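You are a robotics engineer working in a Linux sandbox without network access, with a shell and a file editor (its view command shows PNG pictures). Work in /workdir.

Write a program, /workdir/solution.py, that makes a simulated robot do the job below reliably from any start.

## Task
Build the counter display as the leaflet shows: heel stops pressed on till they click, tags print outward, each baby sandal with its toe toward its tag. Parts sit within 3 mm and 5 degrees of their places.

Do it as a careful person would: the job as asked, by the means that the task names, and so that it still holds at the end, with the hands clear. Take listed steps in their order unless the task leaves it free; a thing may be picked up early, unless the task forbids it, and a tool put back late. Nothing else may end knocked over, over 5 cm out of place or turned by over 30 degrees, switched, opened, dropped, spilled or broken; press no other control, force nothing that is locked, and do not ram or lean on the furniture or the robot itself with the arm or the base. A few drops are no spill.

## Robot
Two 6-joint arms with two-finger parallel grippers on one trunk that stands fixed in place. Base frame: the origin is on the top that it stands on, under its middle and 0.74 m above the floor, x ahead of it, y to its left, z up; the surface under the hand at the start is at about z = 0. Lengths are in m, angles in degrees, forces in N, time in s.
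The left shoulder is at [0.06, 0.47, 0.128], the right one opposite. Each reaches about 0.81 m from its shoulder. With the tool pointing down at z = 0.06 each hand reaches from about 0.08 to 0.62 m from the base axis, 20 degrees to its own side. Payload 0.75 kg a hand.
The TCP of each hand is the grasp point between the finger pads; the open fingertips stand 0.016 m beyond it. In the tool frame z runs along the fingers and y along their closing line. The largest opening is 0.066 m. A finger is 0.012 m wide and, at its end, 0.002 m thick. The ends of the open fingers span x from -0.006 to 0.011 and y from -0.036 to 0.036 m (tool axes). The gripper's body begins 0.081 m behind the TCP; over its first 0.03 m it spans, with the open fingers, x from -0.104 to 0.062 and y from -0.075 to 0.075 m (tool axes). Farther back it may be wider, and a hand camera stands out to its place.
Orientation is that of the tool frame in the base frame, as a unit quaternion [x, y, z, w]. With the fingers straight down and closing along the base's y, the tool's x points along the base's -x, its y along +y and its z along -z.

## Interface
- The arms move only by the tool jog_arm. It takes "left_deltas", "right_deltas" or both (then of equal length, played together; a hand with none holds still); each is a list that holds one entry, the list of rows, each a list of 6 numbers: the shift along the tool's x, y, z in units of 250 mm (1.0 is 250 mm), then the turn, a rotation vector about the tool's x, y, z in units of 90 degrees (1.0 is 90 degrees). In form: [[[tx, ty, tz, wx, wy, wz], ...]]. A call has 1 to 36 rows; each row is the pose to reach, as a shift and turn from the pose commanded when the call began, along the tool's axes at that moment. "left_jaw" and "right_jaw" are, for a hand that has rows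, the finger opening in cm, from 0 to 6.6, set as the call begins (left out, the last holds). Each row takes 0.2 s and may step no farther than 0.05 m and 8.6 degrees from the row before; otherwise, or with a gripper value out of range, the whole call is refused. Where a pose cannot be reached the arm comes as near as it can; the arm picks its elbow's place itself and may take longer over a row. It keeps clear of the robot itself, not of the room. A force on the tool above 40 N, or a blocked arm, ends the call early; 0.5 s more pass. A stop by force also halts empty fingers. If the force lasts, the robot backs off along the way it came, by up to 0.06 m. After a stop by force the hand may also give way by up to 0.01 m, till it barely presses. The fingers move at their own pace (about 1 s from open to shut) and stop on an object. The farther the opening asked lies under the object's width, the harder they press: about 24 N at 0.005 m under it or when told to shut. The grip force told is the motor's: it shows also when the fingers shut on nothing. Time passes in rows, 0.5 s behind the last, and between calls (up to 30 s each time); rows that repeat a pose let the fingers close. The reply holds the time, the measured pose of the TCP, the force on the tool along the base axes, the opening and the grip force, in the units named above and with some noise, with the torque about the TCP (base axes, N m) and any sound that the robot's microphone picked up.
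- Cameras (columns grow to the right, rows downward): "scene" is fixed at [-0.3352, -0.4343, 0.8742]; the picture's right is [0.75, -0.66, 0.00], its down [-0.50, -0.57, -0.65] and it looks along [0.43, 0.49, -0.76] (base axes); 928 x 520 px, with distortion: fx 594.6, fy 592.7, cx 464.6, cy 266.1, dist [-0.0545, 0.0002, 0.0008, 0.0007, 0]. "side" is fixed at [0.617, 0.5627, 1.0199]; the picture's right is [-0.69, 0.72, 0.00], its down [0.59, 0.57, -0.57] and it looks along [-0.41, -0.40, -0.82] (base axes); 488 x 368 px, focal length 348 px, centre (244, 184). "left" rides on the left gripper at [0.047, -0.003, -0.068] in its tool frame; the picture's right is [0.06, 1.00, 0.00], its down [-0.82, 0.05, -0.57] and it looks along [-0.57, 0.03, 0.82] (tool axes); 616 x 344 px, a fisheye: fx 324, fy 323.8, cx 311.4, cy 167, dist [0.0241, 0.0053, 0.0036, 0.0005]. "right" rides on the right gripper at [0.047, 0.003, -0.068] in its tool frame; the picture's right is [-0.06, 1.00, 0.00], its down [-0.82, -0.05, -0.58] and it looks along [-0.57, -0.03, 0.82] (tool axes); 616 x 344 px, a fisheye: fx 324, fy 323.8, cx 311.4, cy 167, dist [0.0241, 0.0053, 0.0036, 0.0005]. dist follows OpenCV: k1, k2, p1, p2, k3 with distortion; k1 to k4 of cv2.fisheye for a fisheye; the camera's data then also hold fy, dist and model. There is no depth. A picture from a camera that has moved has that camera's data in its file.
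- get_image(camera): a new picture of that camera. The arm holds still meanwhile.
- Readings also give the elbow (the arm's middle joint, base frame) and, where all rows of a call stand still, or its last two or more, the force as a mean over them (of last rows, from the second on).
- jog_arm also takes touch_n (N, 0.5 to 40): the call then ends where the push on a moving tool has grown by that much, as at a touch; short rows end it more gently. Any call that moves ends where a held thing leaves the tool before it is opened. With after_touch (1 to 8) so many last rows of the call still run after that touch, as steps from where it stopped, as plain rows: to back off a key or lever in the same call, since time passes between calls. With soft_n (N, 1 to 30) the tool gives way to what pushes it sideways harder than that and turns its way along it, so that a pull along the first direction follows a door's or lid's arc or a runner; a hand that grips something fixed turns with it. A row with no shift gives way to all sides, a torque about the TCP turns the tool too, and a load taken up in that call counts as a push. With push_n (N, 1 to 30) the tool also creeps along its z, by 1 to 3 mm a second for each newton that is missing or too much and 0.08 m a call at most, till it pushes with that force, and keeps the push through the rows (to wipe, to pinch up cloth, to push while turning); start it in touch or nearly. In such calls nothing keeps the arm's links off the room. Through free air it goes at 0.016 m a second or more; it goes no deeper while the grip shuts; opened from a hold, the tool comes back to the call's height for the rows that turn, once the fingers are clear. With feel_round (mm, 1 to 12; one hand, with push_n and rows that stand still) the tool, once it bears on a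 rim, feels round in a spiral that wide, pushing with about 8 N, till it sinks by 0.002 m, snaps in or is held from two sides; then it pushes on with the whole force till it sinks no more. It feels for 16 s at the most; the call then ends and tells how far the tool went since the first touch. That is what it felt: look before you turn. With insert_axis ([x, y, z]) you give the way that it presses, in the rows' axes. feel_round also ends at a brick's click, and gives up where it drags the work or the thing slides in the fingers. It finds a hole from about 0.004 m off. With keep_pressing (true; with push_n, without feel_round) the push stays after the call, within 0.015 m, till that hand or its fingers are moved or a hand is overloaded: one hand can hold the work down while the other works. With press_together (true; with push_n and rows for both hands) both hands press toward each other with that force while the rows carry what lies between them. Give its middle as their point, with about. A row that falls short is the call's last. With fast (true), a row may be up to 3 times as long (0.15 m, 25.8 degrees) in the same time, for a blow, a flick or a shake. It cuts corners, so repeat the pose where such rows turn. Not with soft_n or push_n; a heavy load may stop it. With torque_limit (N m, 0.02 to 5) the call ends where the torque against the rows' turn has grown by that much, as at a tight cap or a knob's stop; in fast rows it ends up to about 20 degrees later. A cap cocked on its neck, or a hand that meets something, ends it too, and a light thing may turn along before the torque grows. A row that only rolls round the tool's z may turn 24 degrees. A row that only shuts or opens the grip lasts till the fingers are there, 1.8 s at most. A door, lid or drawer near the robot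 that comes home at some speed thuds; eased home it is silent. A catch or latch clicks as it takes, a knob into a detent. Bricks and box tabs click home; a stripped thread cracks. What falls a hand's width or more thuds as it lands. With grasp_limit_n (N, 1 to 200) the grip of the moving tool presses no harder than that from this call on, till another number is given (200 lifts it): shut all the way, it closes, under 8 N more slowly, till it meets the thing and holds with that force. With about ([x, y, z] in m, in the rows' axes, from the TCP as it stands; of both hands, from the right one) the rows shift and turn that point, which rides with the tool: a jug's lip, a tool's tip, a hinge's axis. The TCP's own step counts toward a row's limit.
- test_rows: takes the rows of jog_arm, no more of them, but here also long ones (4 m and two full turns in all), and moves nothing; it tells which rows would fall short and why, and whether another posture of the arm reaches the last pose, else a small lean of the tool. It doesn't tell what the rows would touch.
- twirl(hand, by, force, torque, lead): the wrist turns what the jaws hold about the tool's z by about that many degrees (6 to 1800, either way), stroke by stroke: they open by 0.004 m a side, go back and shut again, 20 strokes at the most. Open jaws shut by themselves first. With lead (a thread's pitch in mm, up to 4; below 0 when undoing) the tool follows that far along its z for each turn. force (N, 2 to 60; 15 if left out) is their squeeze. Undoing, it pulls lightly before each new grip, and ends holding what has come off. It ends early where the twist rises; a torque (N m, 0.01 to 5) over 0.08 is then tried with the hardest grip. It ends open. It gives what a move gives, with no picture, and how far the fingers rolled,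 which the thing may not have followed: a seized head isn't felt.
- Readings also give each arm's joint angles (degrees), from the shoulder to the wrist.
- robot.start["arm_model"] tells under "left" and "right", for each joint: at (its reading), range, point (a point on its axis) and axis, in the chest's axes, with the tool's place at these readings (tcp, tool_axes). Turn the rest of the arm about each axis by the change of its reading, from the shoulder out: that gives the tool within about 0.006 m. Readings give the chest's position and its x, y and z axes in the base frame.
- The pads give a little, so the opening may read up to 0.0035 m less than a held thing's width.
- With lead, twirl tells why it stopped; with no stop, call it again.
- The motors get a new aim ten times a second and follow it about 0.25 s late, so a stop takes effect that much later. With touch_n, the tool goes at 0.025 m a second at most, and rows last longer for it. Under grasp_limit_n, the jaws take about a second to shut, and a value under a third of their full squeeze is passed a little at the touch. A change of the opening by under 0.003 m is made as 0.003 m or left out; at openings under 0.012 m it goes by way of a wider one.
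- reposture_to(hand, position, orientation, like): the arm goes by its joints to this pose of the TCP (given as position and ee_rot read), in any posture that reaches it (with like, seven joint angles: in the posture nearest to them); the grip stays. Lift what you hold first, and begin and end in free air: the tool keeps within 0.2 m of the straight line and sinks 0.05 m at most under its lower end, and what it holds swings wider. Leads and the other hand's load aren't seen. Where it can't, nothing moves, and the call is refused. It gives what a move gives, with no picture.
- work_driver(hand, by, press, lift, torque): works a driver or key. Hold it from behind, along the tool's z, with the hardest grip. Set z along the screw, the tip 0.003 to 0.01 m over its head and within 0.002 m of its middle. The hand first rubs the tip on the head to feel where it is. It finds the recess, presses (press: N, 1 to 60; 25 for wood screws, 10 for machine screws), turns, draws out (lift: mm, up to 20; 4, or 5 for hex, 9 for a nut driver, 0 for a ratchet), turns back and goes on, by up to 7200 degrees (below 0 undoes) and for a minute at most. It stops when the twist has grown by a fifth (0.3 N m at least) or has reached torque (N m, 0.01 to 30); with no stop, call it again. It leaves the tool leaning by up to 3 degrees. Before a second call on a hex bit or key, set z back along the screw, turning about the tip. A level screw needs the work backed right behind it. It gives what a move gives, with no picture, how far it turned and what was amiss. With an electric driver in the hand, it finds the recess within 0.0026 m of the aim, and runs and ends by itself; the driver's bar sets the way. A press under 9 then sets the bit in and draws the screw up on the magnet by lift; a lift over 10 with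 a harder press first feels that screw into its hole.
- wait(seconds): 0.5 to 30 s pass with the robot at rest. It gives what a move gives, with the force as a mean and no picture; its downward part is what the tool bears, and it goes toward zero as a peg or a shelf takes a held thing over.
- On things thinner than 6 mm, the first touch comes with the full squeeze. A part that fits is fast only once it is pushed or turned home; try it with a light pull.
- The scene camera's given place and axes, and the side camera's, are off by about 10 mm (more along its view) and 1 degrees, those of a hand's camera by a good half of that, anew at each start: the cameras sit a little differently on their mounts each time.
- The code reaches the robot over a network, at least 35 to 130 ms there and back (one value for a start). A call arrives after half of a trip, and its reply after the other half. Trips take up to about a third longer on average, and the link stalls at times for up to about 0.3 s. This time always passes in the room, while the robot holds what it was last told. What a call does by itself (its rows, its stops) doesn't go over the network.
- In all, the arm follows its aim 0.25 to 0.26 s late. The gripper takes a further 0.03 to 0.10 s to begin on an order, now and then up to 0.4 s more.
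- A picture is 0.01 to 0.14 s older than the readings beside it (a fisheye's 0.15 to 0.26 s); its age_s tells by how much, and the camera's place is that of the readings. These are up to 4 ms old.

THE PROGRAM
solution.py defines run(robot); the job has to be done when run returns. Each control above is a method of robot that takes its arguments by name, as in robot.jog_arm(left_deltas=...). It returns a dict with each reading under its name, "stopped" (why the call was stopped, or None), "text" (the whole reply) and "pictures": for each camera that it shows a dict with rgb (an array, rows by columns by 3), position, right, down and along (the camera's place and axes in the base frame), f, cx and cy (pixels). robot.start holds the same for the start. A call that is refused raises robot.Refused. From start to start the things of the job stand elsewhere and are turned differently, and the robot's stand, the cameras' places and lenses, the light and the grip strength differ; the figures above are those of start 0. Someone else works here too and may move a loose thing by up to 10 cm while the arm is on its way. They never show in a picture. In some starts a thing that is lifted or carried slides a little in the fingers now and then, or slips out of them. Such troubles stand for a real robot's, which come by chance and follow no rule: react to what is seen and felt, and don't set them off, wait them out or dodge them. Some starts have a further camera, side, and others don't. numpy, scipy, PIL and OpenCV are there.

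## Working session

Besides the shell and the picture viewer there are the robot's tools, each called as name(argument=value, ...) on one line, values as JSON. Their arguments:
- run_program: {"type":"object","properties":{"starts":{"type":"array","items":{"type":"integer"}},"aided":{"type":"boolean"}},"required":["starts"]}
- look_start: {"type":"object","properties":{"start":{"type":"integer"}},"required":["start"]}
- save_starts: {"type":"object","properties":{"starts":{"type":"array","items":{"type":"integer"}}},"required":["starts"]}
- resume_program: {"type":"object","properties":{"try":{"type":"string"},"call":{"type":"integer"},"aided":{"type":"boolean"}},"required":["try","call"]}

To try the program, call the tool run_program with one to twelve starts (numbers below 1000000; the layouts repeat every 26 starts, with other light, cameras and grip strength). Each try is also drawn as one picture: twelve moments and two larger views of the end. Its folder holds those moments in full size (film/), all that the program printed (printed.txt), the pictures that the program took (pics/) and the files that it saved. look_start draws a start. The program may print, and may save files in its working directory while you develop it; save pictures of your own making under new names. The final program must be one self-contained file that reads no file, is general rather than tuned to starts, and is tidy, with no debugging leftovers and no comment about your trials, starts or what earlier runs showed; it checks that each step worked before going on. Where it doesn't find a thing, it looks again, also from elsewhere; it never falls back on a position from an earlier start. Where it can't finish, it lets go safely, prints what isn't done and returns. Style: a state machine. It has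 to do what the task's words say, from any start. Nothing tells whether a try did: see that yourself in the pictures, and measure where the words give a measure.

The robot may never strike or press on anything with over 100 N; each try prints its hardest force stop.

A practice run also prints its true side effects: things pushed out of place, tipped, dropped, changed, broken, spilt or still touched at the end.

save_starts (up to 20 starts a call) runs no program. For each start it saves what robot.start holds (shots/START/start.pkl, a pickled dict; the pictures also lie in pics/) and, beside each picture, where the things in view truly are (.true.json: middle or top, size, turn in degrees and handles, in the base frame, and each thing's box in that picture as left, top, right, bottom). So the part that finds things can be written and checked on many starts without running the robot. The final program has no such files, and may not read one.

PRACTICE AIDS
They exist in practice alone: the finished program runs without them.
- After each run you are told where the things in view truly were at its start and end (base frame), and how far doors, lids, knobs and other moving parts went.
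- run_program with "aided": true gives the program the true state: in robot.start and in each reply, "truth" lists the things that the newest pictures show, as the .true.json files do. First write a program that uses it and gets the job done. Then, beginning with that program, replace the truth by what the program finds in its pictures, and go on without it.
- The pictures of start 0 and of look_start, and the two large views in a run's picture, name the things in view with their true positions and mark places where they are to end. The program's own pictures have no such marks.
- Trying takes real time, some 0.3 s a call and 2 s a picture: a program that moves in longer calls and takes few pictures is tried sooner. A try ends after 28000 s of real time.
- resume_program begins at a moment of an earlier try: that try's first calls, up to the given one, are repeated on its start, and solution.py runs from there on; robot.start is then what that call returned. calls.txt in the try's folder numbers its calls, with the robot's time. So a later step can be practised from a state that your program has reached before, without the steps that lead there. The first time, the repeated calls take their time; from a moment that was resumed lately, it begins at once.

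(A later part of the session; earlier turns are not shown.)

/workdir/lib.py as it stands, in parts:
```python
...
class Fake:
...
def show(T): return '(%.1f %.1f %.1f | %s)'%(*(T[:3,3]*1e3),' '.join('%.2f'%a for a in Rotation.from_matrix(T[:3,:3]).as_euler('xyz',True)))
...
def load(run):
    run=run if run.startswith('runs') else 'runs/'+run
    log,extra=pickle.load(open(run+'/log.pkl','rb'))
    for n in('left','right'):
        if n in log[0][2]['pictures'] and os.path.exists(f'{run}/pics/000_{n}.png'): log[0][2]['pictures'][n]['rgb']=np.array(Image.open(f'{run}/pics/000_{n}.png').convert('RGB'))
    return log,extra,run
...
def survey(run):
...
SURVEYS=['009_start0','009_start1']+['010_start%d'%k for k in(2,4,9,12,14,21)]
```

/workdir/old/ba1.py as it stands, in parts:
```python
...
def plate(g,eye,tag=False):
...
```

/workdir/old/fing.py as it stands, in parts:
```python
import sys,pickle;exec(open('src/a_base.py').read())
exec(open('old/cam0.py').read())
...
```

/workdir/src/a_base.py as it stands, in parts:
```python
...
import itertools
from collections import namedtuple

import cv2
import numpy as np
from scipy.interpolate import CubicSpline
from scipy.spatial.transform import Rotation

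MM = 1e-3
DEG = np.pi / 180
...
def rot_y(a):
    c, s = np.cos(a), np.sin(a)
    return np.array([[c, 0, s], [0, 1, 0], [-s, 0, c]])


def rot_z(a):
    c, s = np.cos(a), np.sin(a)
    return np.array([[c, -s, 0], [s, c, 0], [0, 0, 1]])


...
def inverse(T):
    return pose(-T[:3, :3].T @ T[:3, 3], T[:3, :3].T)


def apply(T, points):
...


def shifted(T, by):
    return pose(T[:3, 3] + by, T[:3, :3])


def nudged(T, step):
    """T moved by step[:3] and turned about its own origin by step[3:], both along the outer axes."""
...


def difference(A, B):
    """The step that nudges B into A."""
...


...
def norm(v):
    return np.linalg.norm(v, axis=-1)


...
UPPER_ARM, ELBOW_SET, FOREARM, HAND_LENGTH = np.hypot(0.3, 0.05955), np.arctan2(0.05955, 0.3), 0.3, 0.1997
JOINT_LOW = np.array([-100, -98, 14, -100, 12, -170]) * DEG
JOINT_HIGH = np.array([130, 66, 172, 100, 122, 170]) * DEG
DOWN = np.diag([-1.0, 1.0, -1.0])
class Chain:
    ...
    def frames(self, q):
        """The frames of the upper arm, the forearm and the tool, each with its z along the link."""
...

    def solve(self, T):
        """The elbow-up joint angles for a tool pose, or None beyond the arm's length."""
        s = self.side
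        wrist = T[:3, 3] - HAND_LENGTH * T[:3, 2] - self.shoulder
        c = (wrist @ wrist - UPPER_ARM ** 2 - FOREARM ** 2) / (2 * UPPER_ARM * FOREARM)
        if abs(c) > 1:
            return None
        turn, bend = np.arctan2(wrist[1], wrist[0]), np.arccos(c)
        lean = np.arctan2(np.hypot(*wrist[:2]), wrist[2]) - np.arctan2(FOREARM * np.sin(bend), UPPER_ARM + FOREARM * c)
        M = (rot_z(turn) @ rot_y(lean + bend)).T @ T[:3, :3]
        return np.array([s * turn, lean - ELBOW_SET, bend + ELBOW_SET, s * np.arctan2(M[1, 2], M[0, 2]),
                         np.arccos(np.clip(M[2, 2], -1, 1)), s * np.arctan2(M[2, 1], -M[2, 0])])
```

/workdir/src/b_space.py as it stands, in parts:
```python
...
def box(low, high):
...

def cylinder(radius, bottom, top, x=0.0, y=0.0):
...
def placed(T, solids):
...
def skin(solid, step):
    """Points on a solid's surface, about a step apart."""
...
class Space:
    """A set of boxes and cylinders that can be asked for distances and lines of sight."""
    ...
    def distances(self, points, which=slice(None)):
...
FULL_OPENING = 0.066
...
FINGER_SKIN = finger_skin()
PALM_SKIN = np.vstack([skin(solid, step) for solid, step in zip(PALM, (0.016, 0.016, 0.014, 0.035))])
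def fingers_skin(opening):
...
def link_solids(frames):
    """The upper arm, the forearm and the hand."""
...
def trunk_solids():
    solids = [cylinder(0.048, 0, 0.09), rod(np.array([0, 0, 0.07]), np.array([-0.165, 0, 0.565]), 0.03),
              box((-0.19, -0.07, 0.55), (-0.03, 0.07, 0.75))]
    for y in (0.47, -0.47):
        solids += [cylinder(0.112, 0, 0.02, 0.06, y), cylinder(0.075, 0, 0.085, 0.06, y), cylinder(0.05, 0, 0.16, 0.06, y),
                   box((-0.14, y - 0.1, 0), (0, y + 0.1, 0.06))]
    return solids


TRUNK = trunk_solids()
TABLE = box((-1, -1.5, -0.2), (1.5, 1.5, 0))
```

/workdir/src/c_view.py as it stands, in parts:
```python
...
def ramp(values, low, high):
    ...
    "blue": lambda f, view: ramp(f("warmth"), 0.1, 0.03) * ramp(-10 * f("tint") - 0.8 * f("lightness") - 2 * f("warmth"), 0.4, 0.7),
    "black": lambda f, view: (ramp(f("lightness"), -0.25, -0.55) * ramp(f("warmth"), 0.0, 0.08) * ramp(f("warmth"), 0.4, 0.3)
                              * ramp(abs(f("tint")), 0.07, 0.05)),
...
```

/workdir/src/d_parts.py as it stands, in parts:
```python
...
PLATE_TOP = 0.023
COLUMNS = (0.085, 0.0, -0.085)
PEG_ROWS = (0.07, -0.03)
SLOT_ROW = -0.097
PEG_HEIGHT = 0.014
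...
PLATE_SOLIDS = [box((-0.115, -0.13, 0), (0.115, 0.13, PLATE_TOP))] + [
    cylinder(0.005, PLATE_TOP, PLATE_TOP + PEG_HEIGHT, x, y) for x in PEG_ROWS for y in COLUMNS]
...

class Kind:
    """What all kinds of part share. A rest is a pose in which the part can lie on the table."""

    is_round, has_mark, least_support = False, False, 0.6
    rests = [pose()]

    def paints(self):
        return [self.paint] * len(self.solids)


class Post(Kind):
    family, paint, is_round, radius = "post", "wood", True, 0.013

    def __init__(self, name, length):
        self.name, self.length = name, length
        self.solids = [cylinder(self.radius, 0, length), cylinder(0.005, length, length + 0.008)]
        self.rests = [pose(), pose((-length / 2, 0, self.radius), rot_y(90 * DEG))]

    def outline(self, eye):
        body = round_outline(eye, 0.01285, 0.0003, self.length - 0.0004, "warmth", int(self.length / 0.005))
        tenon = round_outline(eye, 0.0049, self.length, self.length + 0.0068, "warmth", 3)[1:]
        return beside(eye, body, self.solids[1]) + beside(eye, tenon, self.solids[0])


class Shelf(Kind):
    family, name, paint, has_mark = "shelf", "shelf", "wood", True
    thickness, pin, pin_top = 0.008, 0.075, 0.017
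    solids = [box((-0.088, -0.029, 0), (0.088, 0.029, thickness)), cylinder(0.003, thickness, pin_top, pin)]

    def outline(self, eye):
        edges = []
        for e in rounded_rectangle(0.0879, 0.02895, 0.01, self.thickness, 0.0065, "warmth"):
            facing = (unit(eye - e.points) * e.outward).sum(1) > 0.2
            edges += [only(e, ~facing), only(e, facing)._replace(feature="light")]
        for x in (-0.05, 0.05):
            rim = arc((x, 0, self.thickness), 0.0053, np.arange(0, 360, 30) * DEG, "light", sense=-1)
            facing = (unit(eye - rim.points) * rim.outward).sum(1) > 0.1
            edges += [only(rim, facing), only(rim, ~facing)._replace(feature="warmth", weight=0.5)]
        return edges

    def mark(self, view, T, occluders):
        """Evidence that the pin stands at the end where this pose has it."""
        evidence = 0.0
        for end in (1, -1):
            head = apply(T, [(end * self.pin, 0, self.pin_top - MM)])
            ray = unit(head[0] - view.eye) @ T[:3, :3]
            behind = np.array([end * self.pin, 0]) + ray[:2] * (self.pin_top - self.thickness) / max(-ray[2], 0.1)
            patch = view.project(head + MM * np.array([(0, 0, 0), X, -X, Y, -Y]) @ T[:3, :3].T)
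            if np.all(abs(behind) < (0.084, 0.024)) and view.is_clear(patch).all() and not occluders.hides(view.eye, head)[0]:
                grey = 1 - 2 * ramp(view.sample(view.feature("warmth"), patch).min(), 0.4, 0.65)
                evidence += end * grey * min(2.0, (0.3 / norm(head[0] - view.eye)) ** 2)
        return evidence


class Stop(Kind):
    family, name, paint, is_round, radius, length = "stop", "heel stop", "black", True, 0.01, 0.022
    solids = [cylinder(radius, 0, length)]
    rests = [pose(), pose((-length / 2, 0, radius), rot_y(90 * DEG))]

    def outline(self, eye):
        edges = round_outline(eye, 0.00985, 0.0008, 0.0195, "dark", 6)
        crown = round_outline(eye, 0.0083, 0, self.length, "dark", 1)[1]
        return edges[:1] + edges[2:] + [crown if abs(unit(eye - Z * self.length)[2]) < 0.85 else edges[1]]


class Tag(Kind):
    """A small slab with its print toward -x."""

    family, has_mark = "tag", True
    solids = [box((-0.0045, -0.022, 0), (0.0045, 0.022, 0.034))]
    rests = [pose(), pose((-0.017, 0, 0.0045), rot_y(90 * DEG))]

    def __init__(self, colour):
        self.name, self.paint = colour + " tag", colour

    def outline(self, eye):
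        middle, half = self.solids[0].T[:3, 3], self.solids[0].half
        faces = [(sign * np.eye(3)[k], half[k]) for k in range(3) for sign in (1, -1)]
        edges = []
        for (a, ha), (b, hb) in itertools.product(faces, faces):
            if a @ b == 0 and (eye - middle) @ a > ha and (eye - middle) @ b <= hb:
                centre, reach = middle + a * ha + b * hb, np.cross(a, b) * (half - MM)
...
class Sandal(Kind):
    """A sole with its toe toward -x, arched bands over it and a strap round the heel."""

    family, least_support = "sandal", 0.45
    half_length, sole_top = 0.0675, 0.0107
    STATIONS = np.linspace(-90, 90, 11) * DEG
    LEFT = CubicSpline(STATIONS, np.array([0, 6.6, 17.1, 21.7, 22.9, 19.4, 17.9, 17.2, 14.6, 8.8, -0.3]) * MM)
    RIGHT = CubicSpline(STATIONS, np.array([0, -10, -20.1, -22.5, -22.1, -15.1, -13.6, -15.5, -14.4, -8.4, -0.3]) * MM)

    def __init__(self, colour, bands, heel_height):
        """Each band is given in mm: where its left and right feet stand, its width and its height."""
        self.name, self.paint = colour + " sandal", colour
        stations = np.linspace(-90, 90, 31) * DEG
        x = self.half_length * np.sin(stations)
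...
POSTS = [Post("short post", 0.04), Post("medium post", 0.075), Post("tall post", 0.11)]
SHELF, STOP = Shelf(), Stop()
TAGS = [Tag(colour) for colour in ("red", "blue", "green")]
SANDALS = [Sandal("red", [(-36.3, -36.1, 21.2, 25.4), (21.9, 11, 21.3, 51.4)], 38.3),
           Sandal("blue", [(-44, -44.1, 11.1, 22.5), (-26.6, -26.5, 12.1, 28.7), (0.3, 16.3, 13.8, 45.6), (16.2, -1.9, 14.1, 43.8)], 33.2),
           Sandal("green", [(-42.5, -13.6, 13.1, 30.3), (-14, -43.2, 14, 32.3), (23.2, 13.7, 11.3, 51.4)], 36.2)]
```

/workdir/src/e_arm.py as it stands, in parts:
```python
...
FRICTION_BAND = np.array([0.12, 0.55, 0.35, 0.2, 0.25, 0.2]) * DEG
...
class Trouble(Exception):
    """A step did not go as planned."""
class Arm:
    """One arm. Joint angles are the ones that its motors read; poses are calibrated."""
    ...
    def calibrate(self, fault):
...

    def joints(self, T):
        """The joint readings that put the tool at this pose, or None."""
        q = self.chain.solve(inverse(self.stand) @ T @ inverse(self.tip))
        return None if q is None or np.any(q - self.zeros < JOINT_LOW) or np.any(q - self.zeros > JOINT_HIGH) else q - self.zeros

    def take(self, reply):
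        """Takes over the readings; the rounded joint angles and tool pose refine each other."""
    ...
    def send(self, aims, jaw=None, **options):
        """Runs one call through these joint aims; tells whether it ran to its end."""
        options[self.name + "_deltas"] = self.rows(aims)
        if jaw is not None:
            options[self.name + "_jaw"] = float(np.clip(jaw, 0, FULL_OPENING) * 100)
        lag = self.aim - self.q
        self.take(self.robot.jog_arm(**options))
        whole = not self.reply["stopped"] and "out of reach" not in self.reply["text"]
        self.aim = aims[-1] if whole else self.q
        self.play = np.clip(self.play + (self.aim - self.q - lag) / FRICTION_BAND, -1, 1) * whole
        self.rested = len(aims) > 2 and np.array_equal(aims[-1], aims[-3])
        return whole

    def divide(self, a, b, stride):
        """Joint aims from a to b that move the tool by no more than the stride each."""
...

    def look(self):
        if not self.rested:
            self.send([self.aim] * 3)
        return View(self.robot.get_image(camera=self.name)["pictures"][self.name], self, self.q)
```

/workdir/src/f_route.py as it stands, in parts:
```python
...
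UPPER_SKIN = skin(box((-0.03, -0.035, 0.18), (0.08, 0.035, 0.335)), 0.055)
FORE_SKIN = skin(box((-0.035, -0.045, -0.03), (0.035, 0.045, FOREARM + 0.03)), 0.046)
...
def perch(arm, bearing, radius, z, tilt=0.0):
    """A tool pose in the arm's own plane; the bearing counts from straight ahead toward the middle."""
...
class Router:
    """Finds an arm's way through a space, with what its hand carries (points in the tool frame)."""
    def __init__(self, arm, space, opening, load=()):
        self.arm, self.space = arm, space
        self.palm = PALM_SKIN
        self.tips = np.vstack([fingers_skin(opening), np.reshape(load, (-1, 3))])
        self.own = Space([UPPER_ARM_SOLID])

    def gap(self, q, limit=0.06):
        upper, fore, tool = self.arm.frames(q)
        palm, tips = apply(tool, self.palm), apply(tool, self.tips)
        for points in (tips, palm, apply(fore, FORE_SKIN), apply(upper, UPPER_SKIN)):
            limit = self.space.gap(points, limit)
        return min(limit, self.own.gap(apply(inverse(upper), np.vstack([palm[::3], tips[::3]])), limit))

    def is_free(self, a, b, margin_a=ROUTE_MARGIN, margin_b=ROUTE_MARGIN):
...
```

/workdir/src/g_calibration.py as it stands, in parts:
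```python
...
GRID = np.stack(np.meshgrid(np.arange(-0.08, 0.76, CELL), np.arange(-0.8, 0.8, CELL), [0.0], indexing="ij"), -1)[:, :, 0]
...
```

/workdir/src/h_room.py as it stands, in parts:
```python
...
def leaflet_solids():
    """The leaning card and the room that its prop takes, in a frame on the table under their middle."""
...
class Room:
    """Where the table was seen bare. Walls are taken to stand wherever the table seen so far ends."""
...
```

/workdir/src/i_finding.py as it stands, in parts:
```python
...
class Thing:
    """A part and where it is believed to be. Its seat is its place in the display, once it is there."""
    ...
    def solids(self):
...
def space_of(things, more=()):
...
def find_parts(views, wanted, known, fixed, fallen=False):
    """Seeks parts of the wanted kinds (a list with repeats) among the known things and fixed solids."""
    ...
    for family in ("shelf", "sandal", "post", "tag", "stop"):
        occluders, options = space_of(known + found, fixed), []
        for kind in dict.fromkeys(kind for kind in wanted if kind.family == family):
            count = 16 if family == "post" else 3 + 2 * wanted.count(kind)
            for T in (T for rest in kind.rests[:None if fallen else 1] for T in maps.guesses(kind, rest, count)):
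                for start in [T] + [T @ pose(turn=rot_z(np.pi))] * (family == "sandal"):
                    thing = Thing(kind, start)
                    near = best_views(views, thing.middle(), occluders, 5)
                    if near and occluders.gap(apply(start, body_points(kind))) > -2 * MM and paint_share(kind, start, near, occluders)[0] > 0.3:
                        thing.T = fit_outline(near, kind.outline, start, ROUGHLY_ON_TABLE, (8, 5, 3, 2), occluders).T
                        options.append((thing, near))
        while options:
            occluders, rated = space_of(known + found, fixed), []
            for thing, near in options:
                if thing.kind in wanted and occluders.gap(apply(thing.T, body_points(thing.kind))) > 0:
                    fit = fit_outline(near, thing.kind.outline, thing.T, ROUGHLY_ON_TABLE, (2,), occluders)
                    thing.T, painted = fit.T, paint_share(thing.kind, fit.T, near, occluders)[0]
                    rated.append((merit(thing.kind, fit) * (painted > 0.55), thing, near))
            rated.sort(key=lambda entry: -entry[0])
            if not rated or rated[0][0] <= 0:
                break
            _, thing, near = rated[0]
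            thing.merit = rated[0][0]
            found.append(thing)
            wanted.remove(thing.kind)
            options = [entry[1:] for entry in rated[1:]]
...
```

View /workdir/v/a.png

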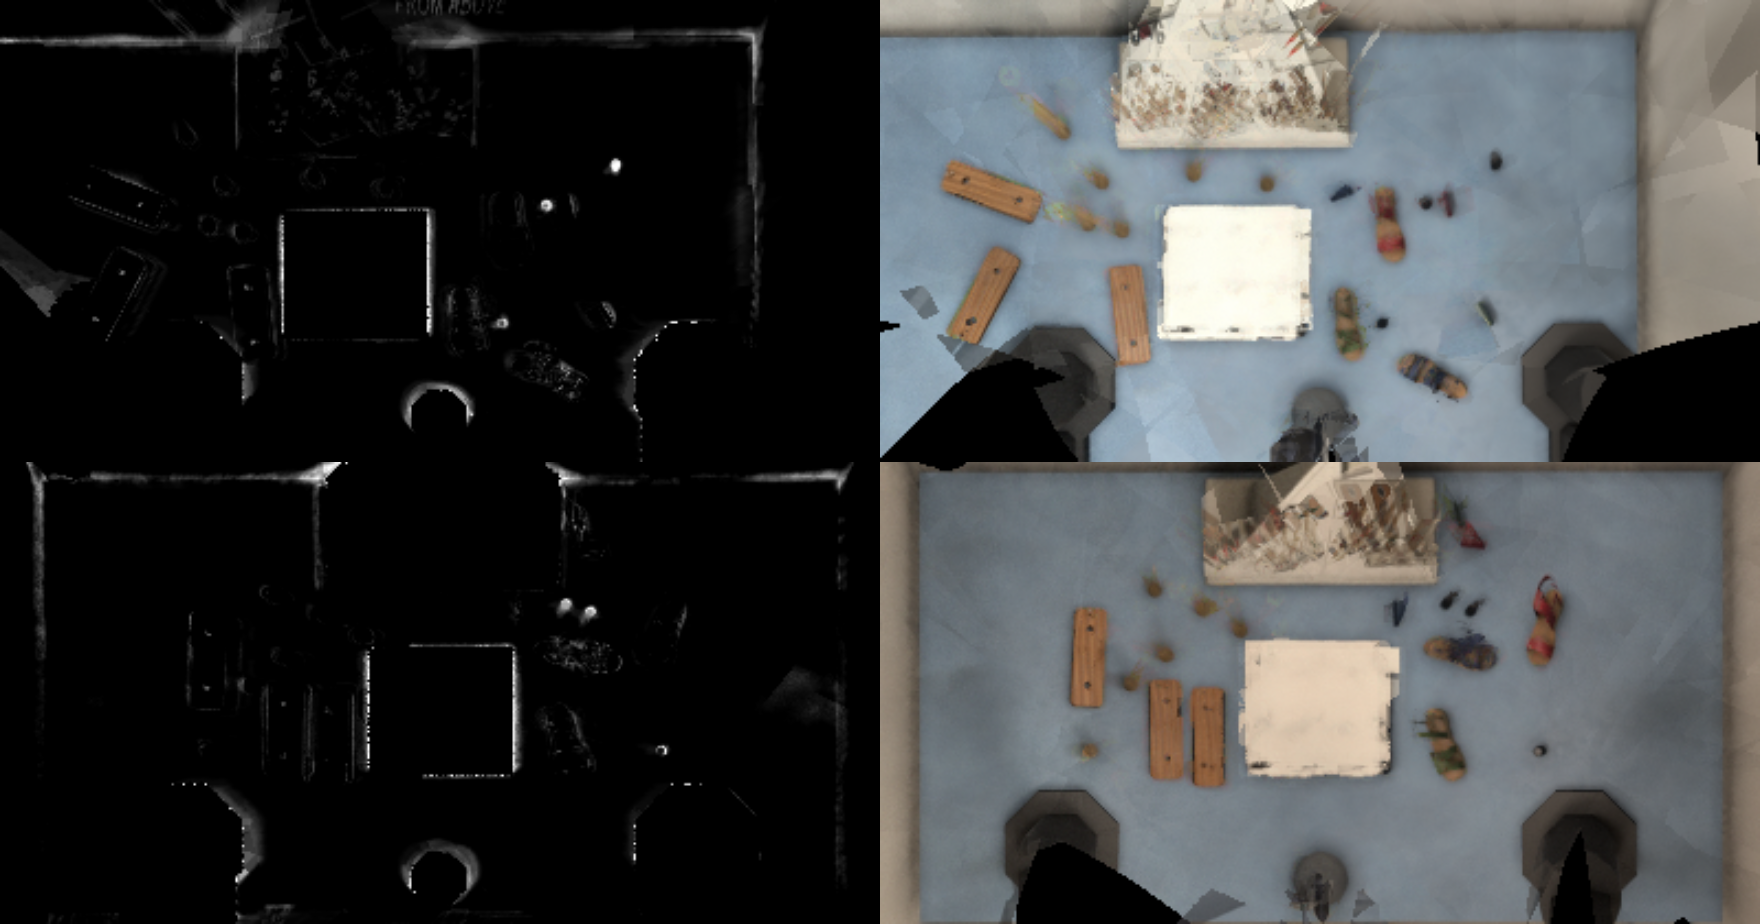

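```bash
cd /workdir && python3 - <<'E'
def sub(f,a,b,n=1):
    s=open(f).read();assert a in s,(f,a);open(f,'w').write(s.replace(a,b) if n==0 else s.replace(a,b,n))
sub('src/c_view.py','ramp(f("lightness"), -0.25, -0.55) * ramp(f("warmth"), 0.0, 0.08)','ramp(f("lightness"), -0.15, -0.45) * ramp(f("warmth"), 0.0, 0.08)')
sub('src/i_finding.py','(painted > 0.55)','(painted > thing.kind.least_paint)')
sub('src/i_finding.py','occluders)[0] > 0.3:','occluders)[0] > kind.least_paint / 2:')
sub('src/d_parts.py','is_round, has_mark, least_support = False, False, 0.6','is_round, has_mark, least_support, least_paint = False, False, 0.6, 0.5')
sub('src/d_parts.py','''    solids = [cylinder(radius, 0, length)]
''','''    least_paint, solids = 0.3, [cylinder(radius, 0, length)]
''')
sub('src/b_space.py','''        solids += [cylinder(0.112, 0, 0.02, 0.06, y), cylinder(0.075''','''        solids += [placed(pose((0.06, y, 0), rot_z(turn * DEG)), [box((-0.104, -0.043, 0), (0.104, 0.043, 0.02))])[0] for turn in range(0, 180, 45)]
        solids += [cylinder(0.075''')
sub('src/b_space.py','cylinder(0.048, 0, 0.09)','cylinder(0.051, 0, 0.09)')
s=open('src/a_base.py').read();a=s.index('    def solve(self, T)')
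s=s[:a]+'''    def solve(self, T):
        """The elbow-up joint angles for a tool pose or a stack of them; not a number beyond the arm's length."""
        s = self.side
        x, y, z = np.moveaxis(T[..., :3, 3] - HAND_LENGTH * T[..., :3, 2] - self.shoulder, -1, 0)
        c = (x * x + y * y + z * z - UPPER_ARM ** 2 - FOREARM ** 2) / (2 * UPPER_ARM * FOREARM)
        turn, bend = np.arctan2(y, x), np.arccos(np.where(abs(c) > 1, np.nan, c))
        lean = np.arctan2(np.hypot(x, y), z) - np.arctan2(FOREARM * np.sin(bend), UPPER_ARM + FOREARM * c)
        cos_t, sin_t, cos_p, sin_p = (f(a)[..., None] for a in (turn, lean + bend) for f in (np.cos, np.sin))
        outward, across = cos_t * T[..., 0, :3] + sin_t * T[..., 1, :3], cos_t * T[..., 1, :3] - sin_t * T[..., 0, :3]
        under, along = cos_p * outward - sin_p * T[..., 2, :3], sin_p * outward + cos_p * T[..., 2, :3]
        return np.stack([s * turn, lean - ELBOW_SET, bend + ELBOW_SET, s * np.arctan2(across[..., 2], under[..., 2]),
                         np.arccos(np.clip(along[..., 2], -1, 1)), s * np.arctan2(along[..., 1], -along[..., 0])], -1)


'''
open('src/a_base.py','w').write(s)
sub('src/a_base.py','''    return pose(T[:3, 3] + by, T[:3, :3])''','''    moved = np.array(T)
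    moved[..., :3, 3] += by
    return moved''')
sub('src/e_arm.py','''    def joints(self, T):
        """The joint readings that put the tool at this pose, or None."""
        q = self.chain.solve(inverse(self.stand) @ T @ inverse(self.tip))
        return None if q is None or np.any(q - self.zeros < JOINT_LOW) or np.any(q - self.zeros > JOINT_HIGH) else q - self.zeros
''','''    def solve(self, T):
        return self.chain.solve(inverse(self.stand) @ T @ inverse(self.tip)) - self.zeros

    def joints(self, T):
        """The joint readings that put the tool at this pose, or None."""
        q = self.solve(T)
        return q if np.all((q > JOINT_LOW) & (q < JOINT_HIGH)) else None

    def strain(self, T):
        """How awkward each of the tool poses is for the arm; infinite where it is out of reach."""
        q = self.solve(T)
        spare = np.minimum(q - JOINT_LOW, JOINT_HIGH - q) / DEG
        cost = ((ramp(spare, 15, 0) ** 2).sum(-1) + 4 * ramp(spare[..., 2], 30, 0) ** 2
                + (q[..., 3] / (50 * DEG)) ** 2 + (q[..., 5] / (200 * DEG)) ** 2)
        return np.where(spare.min(-1) > 4, cost, np.inf)
''')
sub('src/e_arm.py','''        lag = self.aim - self.q
        self.take(self.robot.jog_arm(**options))
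        whole = not self.reply["stopped"] and "out of reach" not in self.reply["text"]
        self.aim = aims[-1] if whole else self.q
        self.play = np.clip(self.play + (self.aim - self.q - lag) / FRICTION_BAND, -1, 1) * whole
''','''        was, steps = self.q, np.diff([self.aim] + list(aims), axis=0)
        self.take(self.robot.jog_arm(**options))
        whole = not self.reply["stopped"] and "out of reach" not in self.reply["text"]
        self.aim = aims[-1] if whole else self.q
        far = abs(steps).sum(0) > 4 * FRICTION_BAND
        for step in np.where(far, steps, (steps.sum(0) - self.q + was) / len(steps)):
            self.play = np.clip(self.play + step / FRICTION_BAND, -1, 1) * whole
''')
sub('src/e_arm.py','''    def look(self):''','''    def sag(self):
        """How far the joints hang behind their aims, apart from the play in their friction."""
        return self.aim - self.q - self.play * FRICTION_BAND

    def glide(self, T, sag=None, step=0.015, **options):
        """Moves the tool straight to a pose, aiming beyond it by the sag and the friction; tells whether it got through."""
        start = self.tool()
        way = difference(T, start)
        count = int(max(norm(way[:3]) / step, norm(way[3:]) / (5 * DEG))) + 1
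        path = [self.joints(nudged(start, way * share)) for share in np.arange(1, count + 1) / count]
        if any(q is None for q in path):
            raise Trouble(f"the {self.name} arm cannot reach that far")
        moves = abs(path[-1] - self.q) > 0.5 * FRICTION_BAND.min()
        play = np.where(moves, 0.25 * self.play + 0.75 * np.sign(path[-1] - self.q), self.play)
        aims = [q + (self.sag() if sag is None else sag) + play * FRICTION_BAND for q in path]
        return self.send(self.divide(self.aim, aims[0], 0.04) + aims[1:] + aims[-1:] * 2, **options)

    def set_jaw(self, opening):
        return self.send([self.aim] * 3, opening)

    def look(self):''')
sub('src/d_parts.py','''class Kind:
''','''# A way to pinch a part: the point between the pads, how far down the fingers it lies, the turn of the
# closing line from y, the part's width there, the hand's tilts about that line, and a cost.
Pinch = namedtuple("Pinch", "point depth turn width tilts cost")


class Kind:
''')
sub('src/d_parts.py','''    """What all kinds of part share. A rest is a pose in which the part can lie on the table."""
''','''    """What all kinds of part share. A rest is a pose in which the part can lie on the table; the
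    fingers keep above the height `floor` on it; it sinks by `engage` onto or into its seat."""
''')
sub('src/d_parts.py','''        self.rests = [pose(), pose((-length / 2, 0, self.radius), rot_y(90 * DEG))]
''','''        self.rests = [pose(), pose((-length / 2, 0, self.radius), rot_y(90 * DEG))]
        self.pinches = [Pinch((0, 0, length - drop), 0.004, 0, 0.026, range(-60, 61, 15), cost)
                        for drop, cost in ((min(0.03, 0.4 * length), 0), (0.008, 1))]
''')
sub('src/d_parts.py','''"post", "wood", True, 0.013
''','''"post", "wood", True, 0.013
    floor, engage = 0.005, PEG_HEIGHT
''')
sub('src/d_parts.py','''cylinder(0.003, thickness, pin_top, pin)]
''','''cylinder(0.003, thickness, pin_top, pin)]
    floor, engage = 0.0015, 0.008
    pinches = [Pinch((x, 0, 0.004), 0.01, 0, 0.058, range(-30, 31, 10), (x / 0.02) ** 2) for x in (0, -0.02, 0.02, -0.045, 0.045, -0.068, 0.068)]
''')
sub('src/d_parts.py','''    rests = [pose(), pose((-length / 2, 0, radius), rot_y(90 * DEG))]
''','''    rests = [pose(), pose((-length / 2, 0, radius), rot_y(90 * DEG))]
    floor, engage = 0.003, 0.009
    pinches = [Pinch((0, 0, 0.013), 0.005, 0, 0.02, range(-50, 51, 10), 0)]
''')
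sub('src/d_parts.py','''    rests = [pose(), pose((-0.017, 0, 0.0045), rot_y(90 * DEG))]
''','''    rests = [pose(), pose((-0.017, 0, 0.0045), rot_y(90 * DEG))]
    floor, engage = 0.015, 0.012
    pinches = [Pinch((0, 0, 0.026), 0.006, 0, 0.044, range(-60, 61, 10), 0), Pinch((0, 0, 0.026), 0.006, 90 * DEG, 0.009, range(-45, 46, 15), 0)]
''')
sub('src/d_parts.py','''    half_length, sole_top = 0.0675, 0.0107
''','''    half_length, sole_top, floor, engage = 0.0675, 0.0107, 0.0025, 0.0
    pinches = [Pinch((0.012, 0.0022, 0.006), 0.01, 0, 0.035, range(-40, 41, 10), 0)]
''')
E
cat > src/j_planning.py <<'E'
# ---------------------------------------------------------------- planning grips and moves

PAD_MIDDLE = 0.0025
HOVER = 0.025
RELAY_COST = 5.0
TURNS = np.array([pose(turn=rot_z(angle * DEG)) for angle in range(0, 360, 15)])

# A grip is the tool's pose in the part's frame. A berth is where an arm holds a part with it at the start
# or end of a move, with the opening that the fingers have room for and how far they go straight up.
Grip = namedtuple("Grip", "T width cost")
Berth = namedtuple("Berth", "arm grip part opening rise cost")
Move = namedtuple("Move", "thing pick place seat cost")


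class Seat:
    """A place in the display, given on the plate or on the part in another seat."""

    def __init__(self, kind, column, place, base=None):
        self.kind, self.column, self.place, self.base, self.thing = kind, column, pose(place), base, None
        self.name = f"{kind.name} in the {('left', 'middle', 'right')[column]} column"

    def pose(self, plate):
        return (plate if self.base is None else self.base.thing.T) @ self.place


def leaflet_steps():
    """The seats, step by step as the leaflet has them."""
    posts = [Seat(POSTS[c], c, (x, y, PLATE_TOP)) for c, y in enumerate(COLUMNS) for x in PEG_ROWS]
    shelves = [Seat(SHELF, c, (np.mean(PEG_ROWS), y, PLATE_TOP + POSTS[c].length)) for c, y in enumerate(COLUMNS)]
    stops = [Seat(STOP, c, (SHELF.pin, 0, SHELF.thickness), shelf) for c, shelf in enumerate(shelves)]
    tags = [Seat(TAGS[c], c, (SLOT_ROW, y, PLATE_TOP - Tag.engage)) for c, y in enumerate(COLUMNS)]
    sandals = [Seat(SANDALS[c], c, (-0.008, 0, SHELF.thickness), shelf) for c, shelf in enumerate(shelves)]
    return [posts, shelves, stops, tags, sandals]


def is_upright(T):
    return T[2, 2] > 0.9


def part_skin(kind, step=0.012):
    return np.vstack([skin(solid, step) for solid in kind.solids])


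def grips(kind, T):
    """The grips that suit a part lying at this pose, with the fingertips clear of what it rests on."""
    ground, result = apply(T, part_skin(kind))[:, 2].min(), []
    flips = (0,) if kind.is_round else (0, np.pi)
    rolls = (0, np.pi) if kind.is_round and not is_upright(T) else (0,)
    for pinch, flip, roll in itertools.product(kind.pinches, flips, rolls):
        tips = FINGER_SKIN[FINGER_SKIN[:, 2] > -0.01] * [1, 0, 1]
        for tilt in pinch.tilts:
            G = pose(pinch.point, rot_z(pinch.turn + roll) @ rot_y(tilt * DEG) @ DOWN @ rot_z(flip)) @ pose((-PAD_MIDDLE, 0, -pinch.depth))
            W = T @ G
            if W[2, 2] < -0.45 and abs(W[2, 1]) < 0.2:
                back = max(0, (kind.floor - apply(G, tips)[:, 2].min()) / -G[2, 2], (ground + 1.5 * MM - apply(W, tips)[:, 2].min()) / -W[2, 2])
                if pinch.depth + back < 0.02:
                    result.append(Grip(G @ pose(-Z * back), pinch.width, pinch.cost + (tilt / 35) ** 2))
    return result


class Planner:
    """Plans how one part gets to a seat: at once, or by way of a free spot on the table."""

    def __init__(self, arms, thing, others, fixed, plate):
        """fixed maps each arm to the solids that it must keep clear of, apart from the parts and the plate."""
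        self.arms, self.thing, self.kind, self.others, self.fixed, self.plate = arms, thing, thing.kind, others, fixed, plate
        self.grips = grips(self.kind, thing.T)
        self.skin = part_skin(self.kind)

    def spaces(self, arm, T):
        """What the fingers and what the rest of the arm must avoid, by a part at this pose."""
        under = apply(T, self.skin)
        under = under[under[:, 2] < under[:, 2].min() + 2 * MM]
        groups = [other.solids() for other in self.others] + [placed(self.plate, PLATE_SOLIDS)]
        beside_it = [solids for solids in groups if under[0, 2] < 0.005 or Space(solids).gap(under) > 2 * MM]
        return Space(sum(beside_it, self.fixed[arm])), Space(sum(groups, self.fixed[arm] + [TABLE]))

    def rise(self, grip, T, picking):
        if not picking:
            return self.kind.engage + HOVER
        return apply(T, self.skin)[:, 2].max() - apply(T @ grip.T, FINGER_SKIN)[:, 2].min() + HOVER

    def strains(self, arm, grip, poses, rise):
        tools = poses @ grip.T
        return np.maximum(arm.strain(tools), arm.strain(shifted(tools, Z * (rise + 0.012))))

    def berth(self, arm, grip, poses, picking, spaces):
        """The best of these poses of the part for the grip, or None."""
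        rise, best = self.rise(grip, poses[0], picking), None
        strains = self.strains(arm, grip, poses, rise)
        for k in np.argsort(strains):
            if strains[k] >= (np.inf if best is None else best.cost):
                break
            tools = [shifted(poses[k] @ grip.T, Z * height) for height in (0, rise / 2, rise)]
            body = Router(arm, spaces[1], 0.0)
            room = min(body.body_gap(arm.solve(tool), 0.03) for tool in tools)
            for slack in (0.007, 0.004, 0.0022) if room > 0.005 else ():
                opening = min(FULL_OPENING, grip.width + 2 * slack)
                gap = spaces[0].gap(np.vstack([apply(tool, fingers_skin(opening)) for tool in tools]), 0.012)
                cost = strains[k] + 4 * ramp(room, 0.025, 0.0) ** 2 + 5 * ramp(gap, 0.01, 0.0) ** 3 + 4 * ramp(slack, 0.007, 0.001) ** 2
                if gap > 0.5 * MM and (best is None or cost < best.cost):
                    best = Berth(arm, grip, poses[k], opening, rise, cost)
        return best

    def turned(self, T):
        return T @ TURNS if self.kind.is_round and is_upright(T) else T[None]

    def berths(self, T, grips, picking):
        """For every arm and grip, a bound on the cost at this pose and a function that gives the berth."""
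        poses, table = self.turned(T), {}
        for arm in self.arms:
            spaces = self.spaces(arm, T)
            for k, grip in enumerate(grips):
                bound = self.strains(arm, grip, poses, self.rise(grip, T, picking)).min()
                if bound < np.inf:
                    table[arm, k] = bound + grip.cost / 2, cache(partial(self.berth, arm, grip, poses, picking, spaces))
        return table

    def direct(self, seat, limit=np.inf):
        picks, places = self.berths(self.thing.T, self.grips, True), self.berths(seat.pose(self.plate), self.grips, False)
        best = None
        for key in sorted(picks.keys() & places.keys(), key=lambda key: picks[key][0] + places[key][0]):
            if picks[key][0] + places[key][0] >= limit:
                break
            pick = picks[key][1]()
            place = pick and places[key][1]()
            if place and pick.cost + place.cost + pick.grip.cost < limit:
                limit = pick.cost + place.cost + pick.grip.cost
                best = Move(self.thing, pick, place, seat, limit)
        return best

    def best_berths(self, T, grips, picking, count):
        found = []
        for bound, berth in sorted(self.berths(T, grips, picking).values(), key=lambda entry: entry[0]):
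            if len(found) >= count and bound > found[count - 1].cost + found[count - 1].grip.cost / 2:
                break
            found = sorted(filter(None, found + [berth()]), key=lambda b: b.cost + b.grip.cost / 2)
        return found[:count]

    def spots(self):
        """Upright poses of the part on the free table, and a cost for their nearness to other things."""
        space = space_of(self.others, self.fixed[self.arms[0]] + placed(self.plate, PLATE_SOLIDS))
        cells = GRID[::3, ::3].reshape(-1, 3)
        cells = cells[(cells[:, 0] > 0.04) & (cells[:, 0] < 0.6) & (abs(cells[:, 1]) < 0.55)]
        free = np.minimum(space.distances(cells + Z * 0.008).min(0), space.distances(cells + Z * 0.07).min(0))
        lookup = cKDTree(cells)
        poses = np.array([pose(cell) for cell in cells[free > 0.03]])
        if not self.kind.is_round:
            poses = (poses[:, None] @ TURNS).reshape(-1, 4, 4)
        foot = np.unique(np.round(part_skin(self.kind, 0.03) * [1, 1, 0], 3), axis=0)
        apart, nearest = lookup.query(foot @ poses[:, :3, :3].transpose(0, 2, 1) + poses[:, None, :3, 3])
        room = (free[nearest] - apart).min(1)
        return poses[room > 0.012], 3 * ramp(room[room > 0.012], 0.04, 0.005) ** 2

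    def relay(self, seat, limit=np.inf):
        """A move to a spot from which the part can then be brought to the seat."""
        picks = self.best_berths(self.thing.T, self.grips, True, 5)
        places = self.best_berths(seat.pose(self.plate), grips(self.kind, pose()), False, 4) if picks else []
        if not places:
            return None
        spots, crowding = self.spots()
        turns = TURNS[::2] if self.kind.is_round else TURNS[:1]

        def bounds(berth, picking):
            strains = self.strains(berth.arm, berth.grip, spots[:, None] @ turns, self.rise(berth.grip, pose(), picking))
            return strains.min(1) + berth.cost + berth.grip.cost / 2
        downs, ups = np.array([bounds(b, False) for b in picks]), np.array([bounds(b, True) for b in places])
        totals = downs[:, None] + ups[None] + crowding + RELAY_COST
        best, tries = None, 0
        while totals.min() < limit and tries < (150 if best is None else 25):
            i, j, k = np.unravel_index(np.argmin(totals), totals.shape)
            pick, place, tries = picks[i], places[j], tries + 1
            totals[i, j, (norm(spots[:, :3, 3] - spots[k, :3, 3]) < 0.02) & (spots[:, :3, 0] @ spots[k, :3, 0] > 0.9)] = np.inf
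            totals[:, :, k] += 0.3
            down = self.berth(pick.arm, pick.grip, self.turned(spots[k]), False, self.spaces(pick.arm, spots[k]))
            up = down and self.berth(place.arm, place.grip, self.turned(spots[k]), True, self.spaces(place.arm, spots[k]))
            cost = up and sum(b.cost + b.grip.cost / 4 for b in (pick, down, up, place)) + crowding[k] + RELAY_COST
            if up and cost < limit:
                best, limit = Move(self.thing, pick, down, None, cost), cost
        return best


E
python3 - <<'E'
def sub(f,a,b,n=1):
    s=open(f).read();assert a in s,(f,a);open(f,'w').write(s.replace(a,b,n))
sub('/workdir/src/a_base.py','from collections import namedtuple\n','from collections import namedtuple\nfrom functools import cache, partial\n')
sub('/workdir/src/a_base.py','from scipy.spatial.transform','from scipy.spatial import cKDTree\nfrom scipy.spatial.transform')
sub('/workdir/src/f_route.py','''    def gap(self, q, limit=0.06):
        upper, fore, tool = self.arm.frames(q)
        palm, tips = apply(tool, self.palm), apply(tool, self.tips)
        for points in (tips, palm, apply(fore, FORE_SKIN), apply(upper, UPPER_SKIN)):
            limit = self.space.gap(points, limit)
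        return min(limit, self.own.gap(apply(inverse(upper), np.vstack([palm[::3], tips[::3]])), limit))
''','''    def body_gap(self, q, limit):
        """The room round the arm behind the fingers, and between the hand and the upper arm."""
        upper, fore, tool = self.arm.frames(q)
        for points in (apply(tool, PALM_SKIN), apply(fore, FORE_SKIN), apply(upper, UPPER_SKIN)):
            limit = self.space.gap(points, limit)
        return self.own.gap(apply(inverse(upper) @ tool, np.vstack([PALM_SKIN[::3], self.tips[::3]])), limit)

    def gap(self, q, limit=0.06):
        return self.space.gap(apply(self.arm.tool(q), self.tips), self.body_gap(q, limit))
''')
sub('/workdir/src/f_route.py','''        self.palm = PALM_SKIN
''','')
E
cat > t3.py <<'E'
exec(open('lib.py').read())
ALL=POSTS*2+[SHELF,STOP]*3+TAGS+SANDALS
for run in (SURVEYS if len(sys.argv)<2 else sys.argv[1:]):
    views,arms,extra=survey(run);t0=time.time()
    fixed=placed(extra['plate'],PLATE_SOLIDS[:1])+TRUNK+(placed(extra['leaflet'],leaflet_solids()) if extra.get('leaflet') is not None else [])
    found=find_parts(views,ALL,[],fixed)
    print(run,len(found));pickle.dump([(t.kind.name,t.T) for t in found],open(f'runs/{run}/found.pkl','wb'))
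E
cat > t4.py <<'E'
exec(open('lib.py').read())
KINDS={k.name:k for k in POSTS+[SHELF,STOP]+TAGS+SANDALS}
def tilt(b): return round(np.degrees(np.arccos(-(b.part@b.grip.T)[2,2])))
for run in (SURVEYS if len(sys.argv)<2 else sys.argv[1:]):
    log,extra,_=load(run);arms=[Arm(Fake(log[0][2]),n) for n in('left','right')]
    for a in arms:
        if len(extra['faults'][a.name])==21: a.calibrate(extra['faults'][a.name])
    things=[Thing(KINDS[n],T) for n,T in pickle.load(open(f'runs/{run}/found.pkl','rb'))];P=extra['plate']
    room=Room();room.back,room.left,room.right=P[0,3]+.44,P[1,3]+.73,P[1,3]-.73;room.leaflet=extra.get('leaflet')
    if room.leaflet is None: room.leaflet=P@pose((.328,0,0))
    fixed={a:room.solids()+TRUNK+link_solids(o.frames(o.joints(perch(o,12*DEG,.28,.28)))) for a,o in zip(arms,arms[::-1])}
    out=[];t0=time.time()
    for step in leaflet_steps():
        for seat in step:
            for rep in range(3):
                pl=[Planner(arms,t,[o for o in things if o is not t],fixed,P) for t in things if t.kind is seat.kind and t.seat is None]
                best=None
                for p in pl: best=p.direct(seat,best.cost if best else np.inf) or best
                if best is None or best.cost>RELAY_COST+2:
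                    for p in pl: best=p.relay(seat,best.cost if best else np.inf) or best
                if best is None: out.append('FAIL '+seat.name);t=pl[0].thing;t.T=seat.pose(P);t.seat=seat;seat.thing=t;break
                out.append('%s%s:%s%d(%.0f+%.0f)'%('' if best.seat else '~',seat.kind.family[:2],best.pick.arm.name[0],tilt(best.pick),best.pick.cost,best.place.cost))
                best.thing.T=best.place.part
                if best.seat: best.thing.seat=seat;seat.thing=best.thing;break
    print(run,show(P)[:14],'%.0fs'%(time.time()-t0),' '.join(out))
E
(python3 t3.py 009_start0 009_start1 010_start2 010_start4; python3 t4.py 009_start0 009_start1 010_start2 010_start4) > v/o1 2>&1 & (python3 t3.py 010_start9 010_start12 010_start14 010_start21;python3 t4.py 010_start9 010_start12 010_start14 010_start21) > v/o2 2>&1; wait; cat v/o1 v/o2
```

```text
009_start0 18
009_start1 18
010_start2 18
010_start4 18
009_start0 (301.3 98.4 -0 13s po:l0(0+0) po:l30(1+0) po:l0(0+0) po:l15(0+0) po:l15(0+0) po:l0(0+0) sh:l0(0+0) sh:l0(0+0) sh:l10(0+0) ~st:r0(0+0) st:l0(0+0) st:r30(0+2) st:r20(0+0) ~ta:r0(0+0) ta:l10(0+0) ~ta:r15(0+0) ta:l20(0+1) FAIL green tag in the right column ~sa:r20(0+0) sa:l10(0+0) ~sa:r10(0+0) sa:l0(0+0) sa:r20(2+0)
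009_start1 (258.1 151.9 0 13s po:l0(0+0) po:l15(1+0) po:l0(0+0) po:l15(0+0) po:l0(0+0) po:l0(0+0) sh:l0(0+0) sh:l10(0+0) sh:l0(0+0) st:l10(0+0) ~st:r10(0+0) st:l10(0+0) st:r30(2+0) ~ta:r0(0+2) ta:l20(0+1) ~ta:r0(0+0) ta:l20(0+1) ta:r30(2+2) ~sa:r20(0+1) sa:l0(0+0) sa:l40(1+2) sa:l20(1+0)
010_start2 (306.5 -102.1  4s po:r0(1+0) po:l0(0+0) po:r0(0+0) po:l15(0+0) po:r60(1+1) po:l45(1+0) sh:l10(0+0) sh:r20(1+0) ~sh:l0(0+0) sh:r10(0+0) st:r10(0+0) st:r0(0+0) st:r20(0+0) ta:r20(0+0) ta:r20(0+1) ~ta:r0(0+0) ta:r30(0+2) sa:r10(0+0) sa:r0(0+0) sa:r0(0+0)
010_start4 (304.7 -3.6 -0 4s po:l0(0+0) po:l0(0+0) po:l15(0+0) po:l0(0+0) po:l30(0+0) po:l15(0+0) sh:l0(0+0) sh:l0(0+0) ~sh:l0(0+0) sh:r10(0+0) st:r30(1+1) st:r20(0+0) st:r10(0+0) ~ta:r15(1+0) ta:r10(0+0) ta:r20(1+1) FAIL green tag in the right column sa:r30(1+2) sa:r10(0+0) sa:r0(0+0)
010_start9 18
010_start12 18
010_start14 18
010_start21 18
010_start9 (301.1 -0.3 0. 8s po:l0(0+0) po:r15(0+0) po:l15(0+0) po:l15(0+0) po:l30(0+0) po:l15(0+0) sh:l0(0+0) sh:l0(1+0) ~sh:l30(0+0) sh:r20(0+0) st:r30(0+1) st:r20(0+0) FAIL heel stop in the right column ta:r10(0+0) FAIL blue tag in the middle column ~ta:r10(0+0) ta:l30(1+1) ~sa:r10(0+1) sa:l0(0+0) sa:r10(0+0) sa:r0(0+0)
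010_start12 (298.5 -99.7 0 5s po:r15(0+0) po:l15(0+0) po:l30(1+0) po:l15(0+0) po:l60(1+1) po:l45(1+0) sh:l0(0+0) ~sh:l10(0+0) sh:r10(0+0) ~sh:l10(0+0) sh:r10(0+0) st:r10(0+0) st:r0(0+0) st:r10(0+0) ta:r10(0+0) ta:r20(0+1) ta:r30(0+1) sa:r10(0+0) sa:r0(0+0) sa:r10(0+0)
010_start14 (303.3 97.7 -0 8s po:l0(0+0) po:l30(0+0) po:l15(0+0) po:l15(0+0) po:l15(0+0) po:l0(0+0) sh:l0(0+0) sh:l0(0+0) sh:l0(4+0) st:l20(0+0) st:r30(1+2) st:r20(0+0) ~ta:r15(0+1) ta:l10(0+0) ta:r20(0+1) ta:r30(1+2) ~sa:r0(2+1) sa:l10(0+0) ~sa:r10(0+0) sa:l0(0+0) sa:r20(0+0)
010_start21 (255.9 2.1 -0. 4s po:l15(0+0) po:r15(0+0) po:l0(0+0) po:l0(0+0) po:l30(0+0) po:l15(0+0) sh:l0(0+0) sh:l0(0+0) ~sh:l20(0+1) sh:r0(0+0) st:r20(0+1) st:r10(2+0) st:r10(3+0) ta:r10(0+0) ta:r20(1+1) ta:r30(1+2) sa:r30(0+1) sa:r0(0+0) sa:r20(0+0)
```

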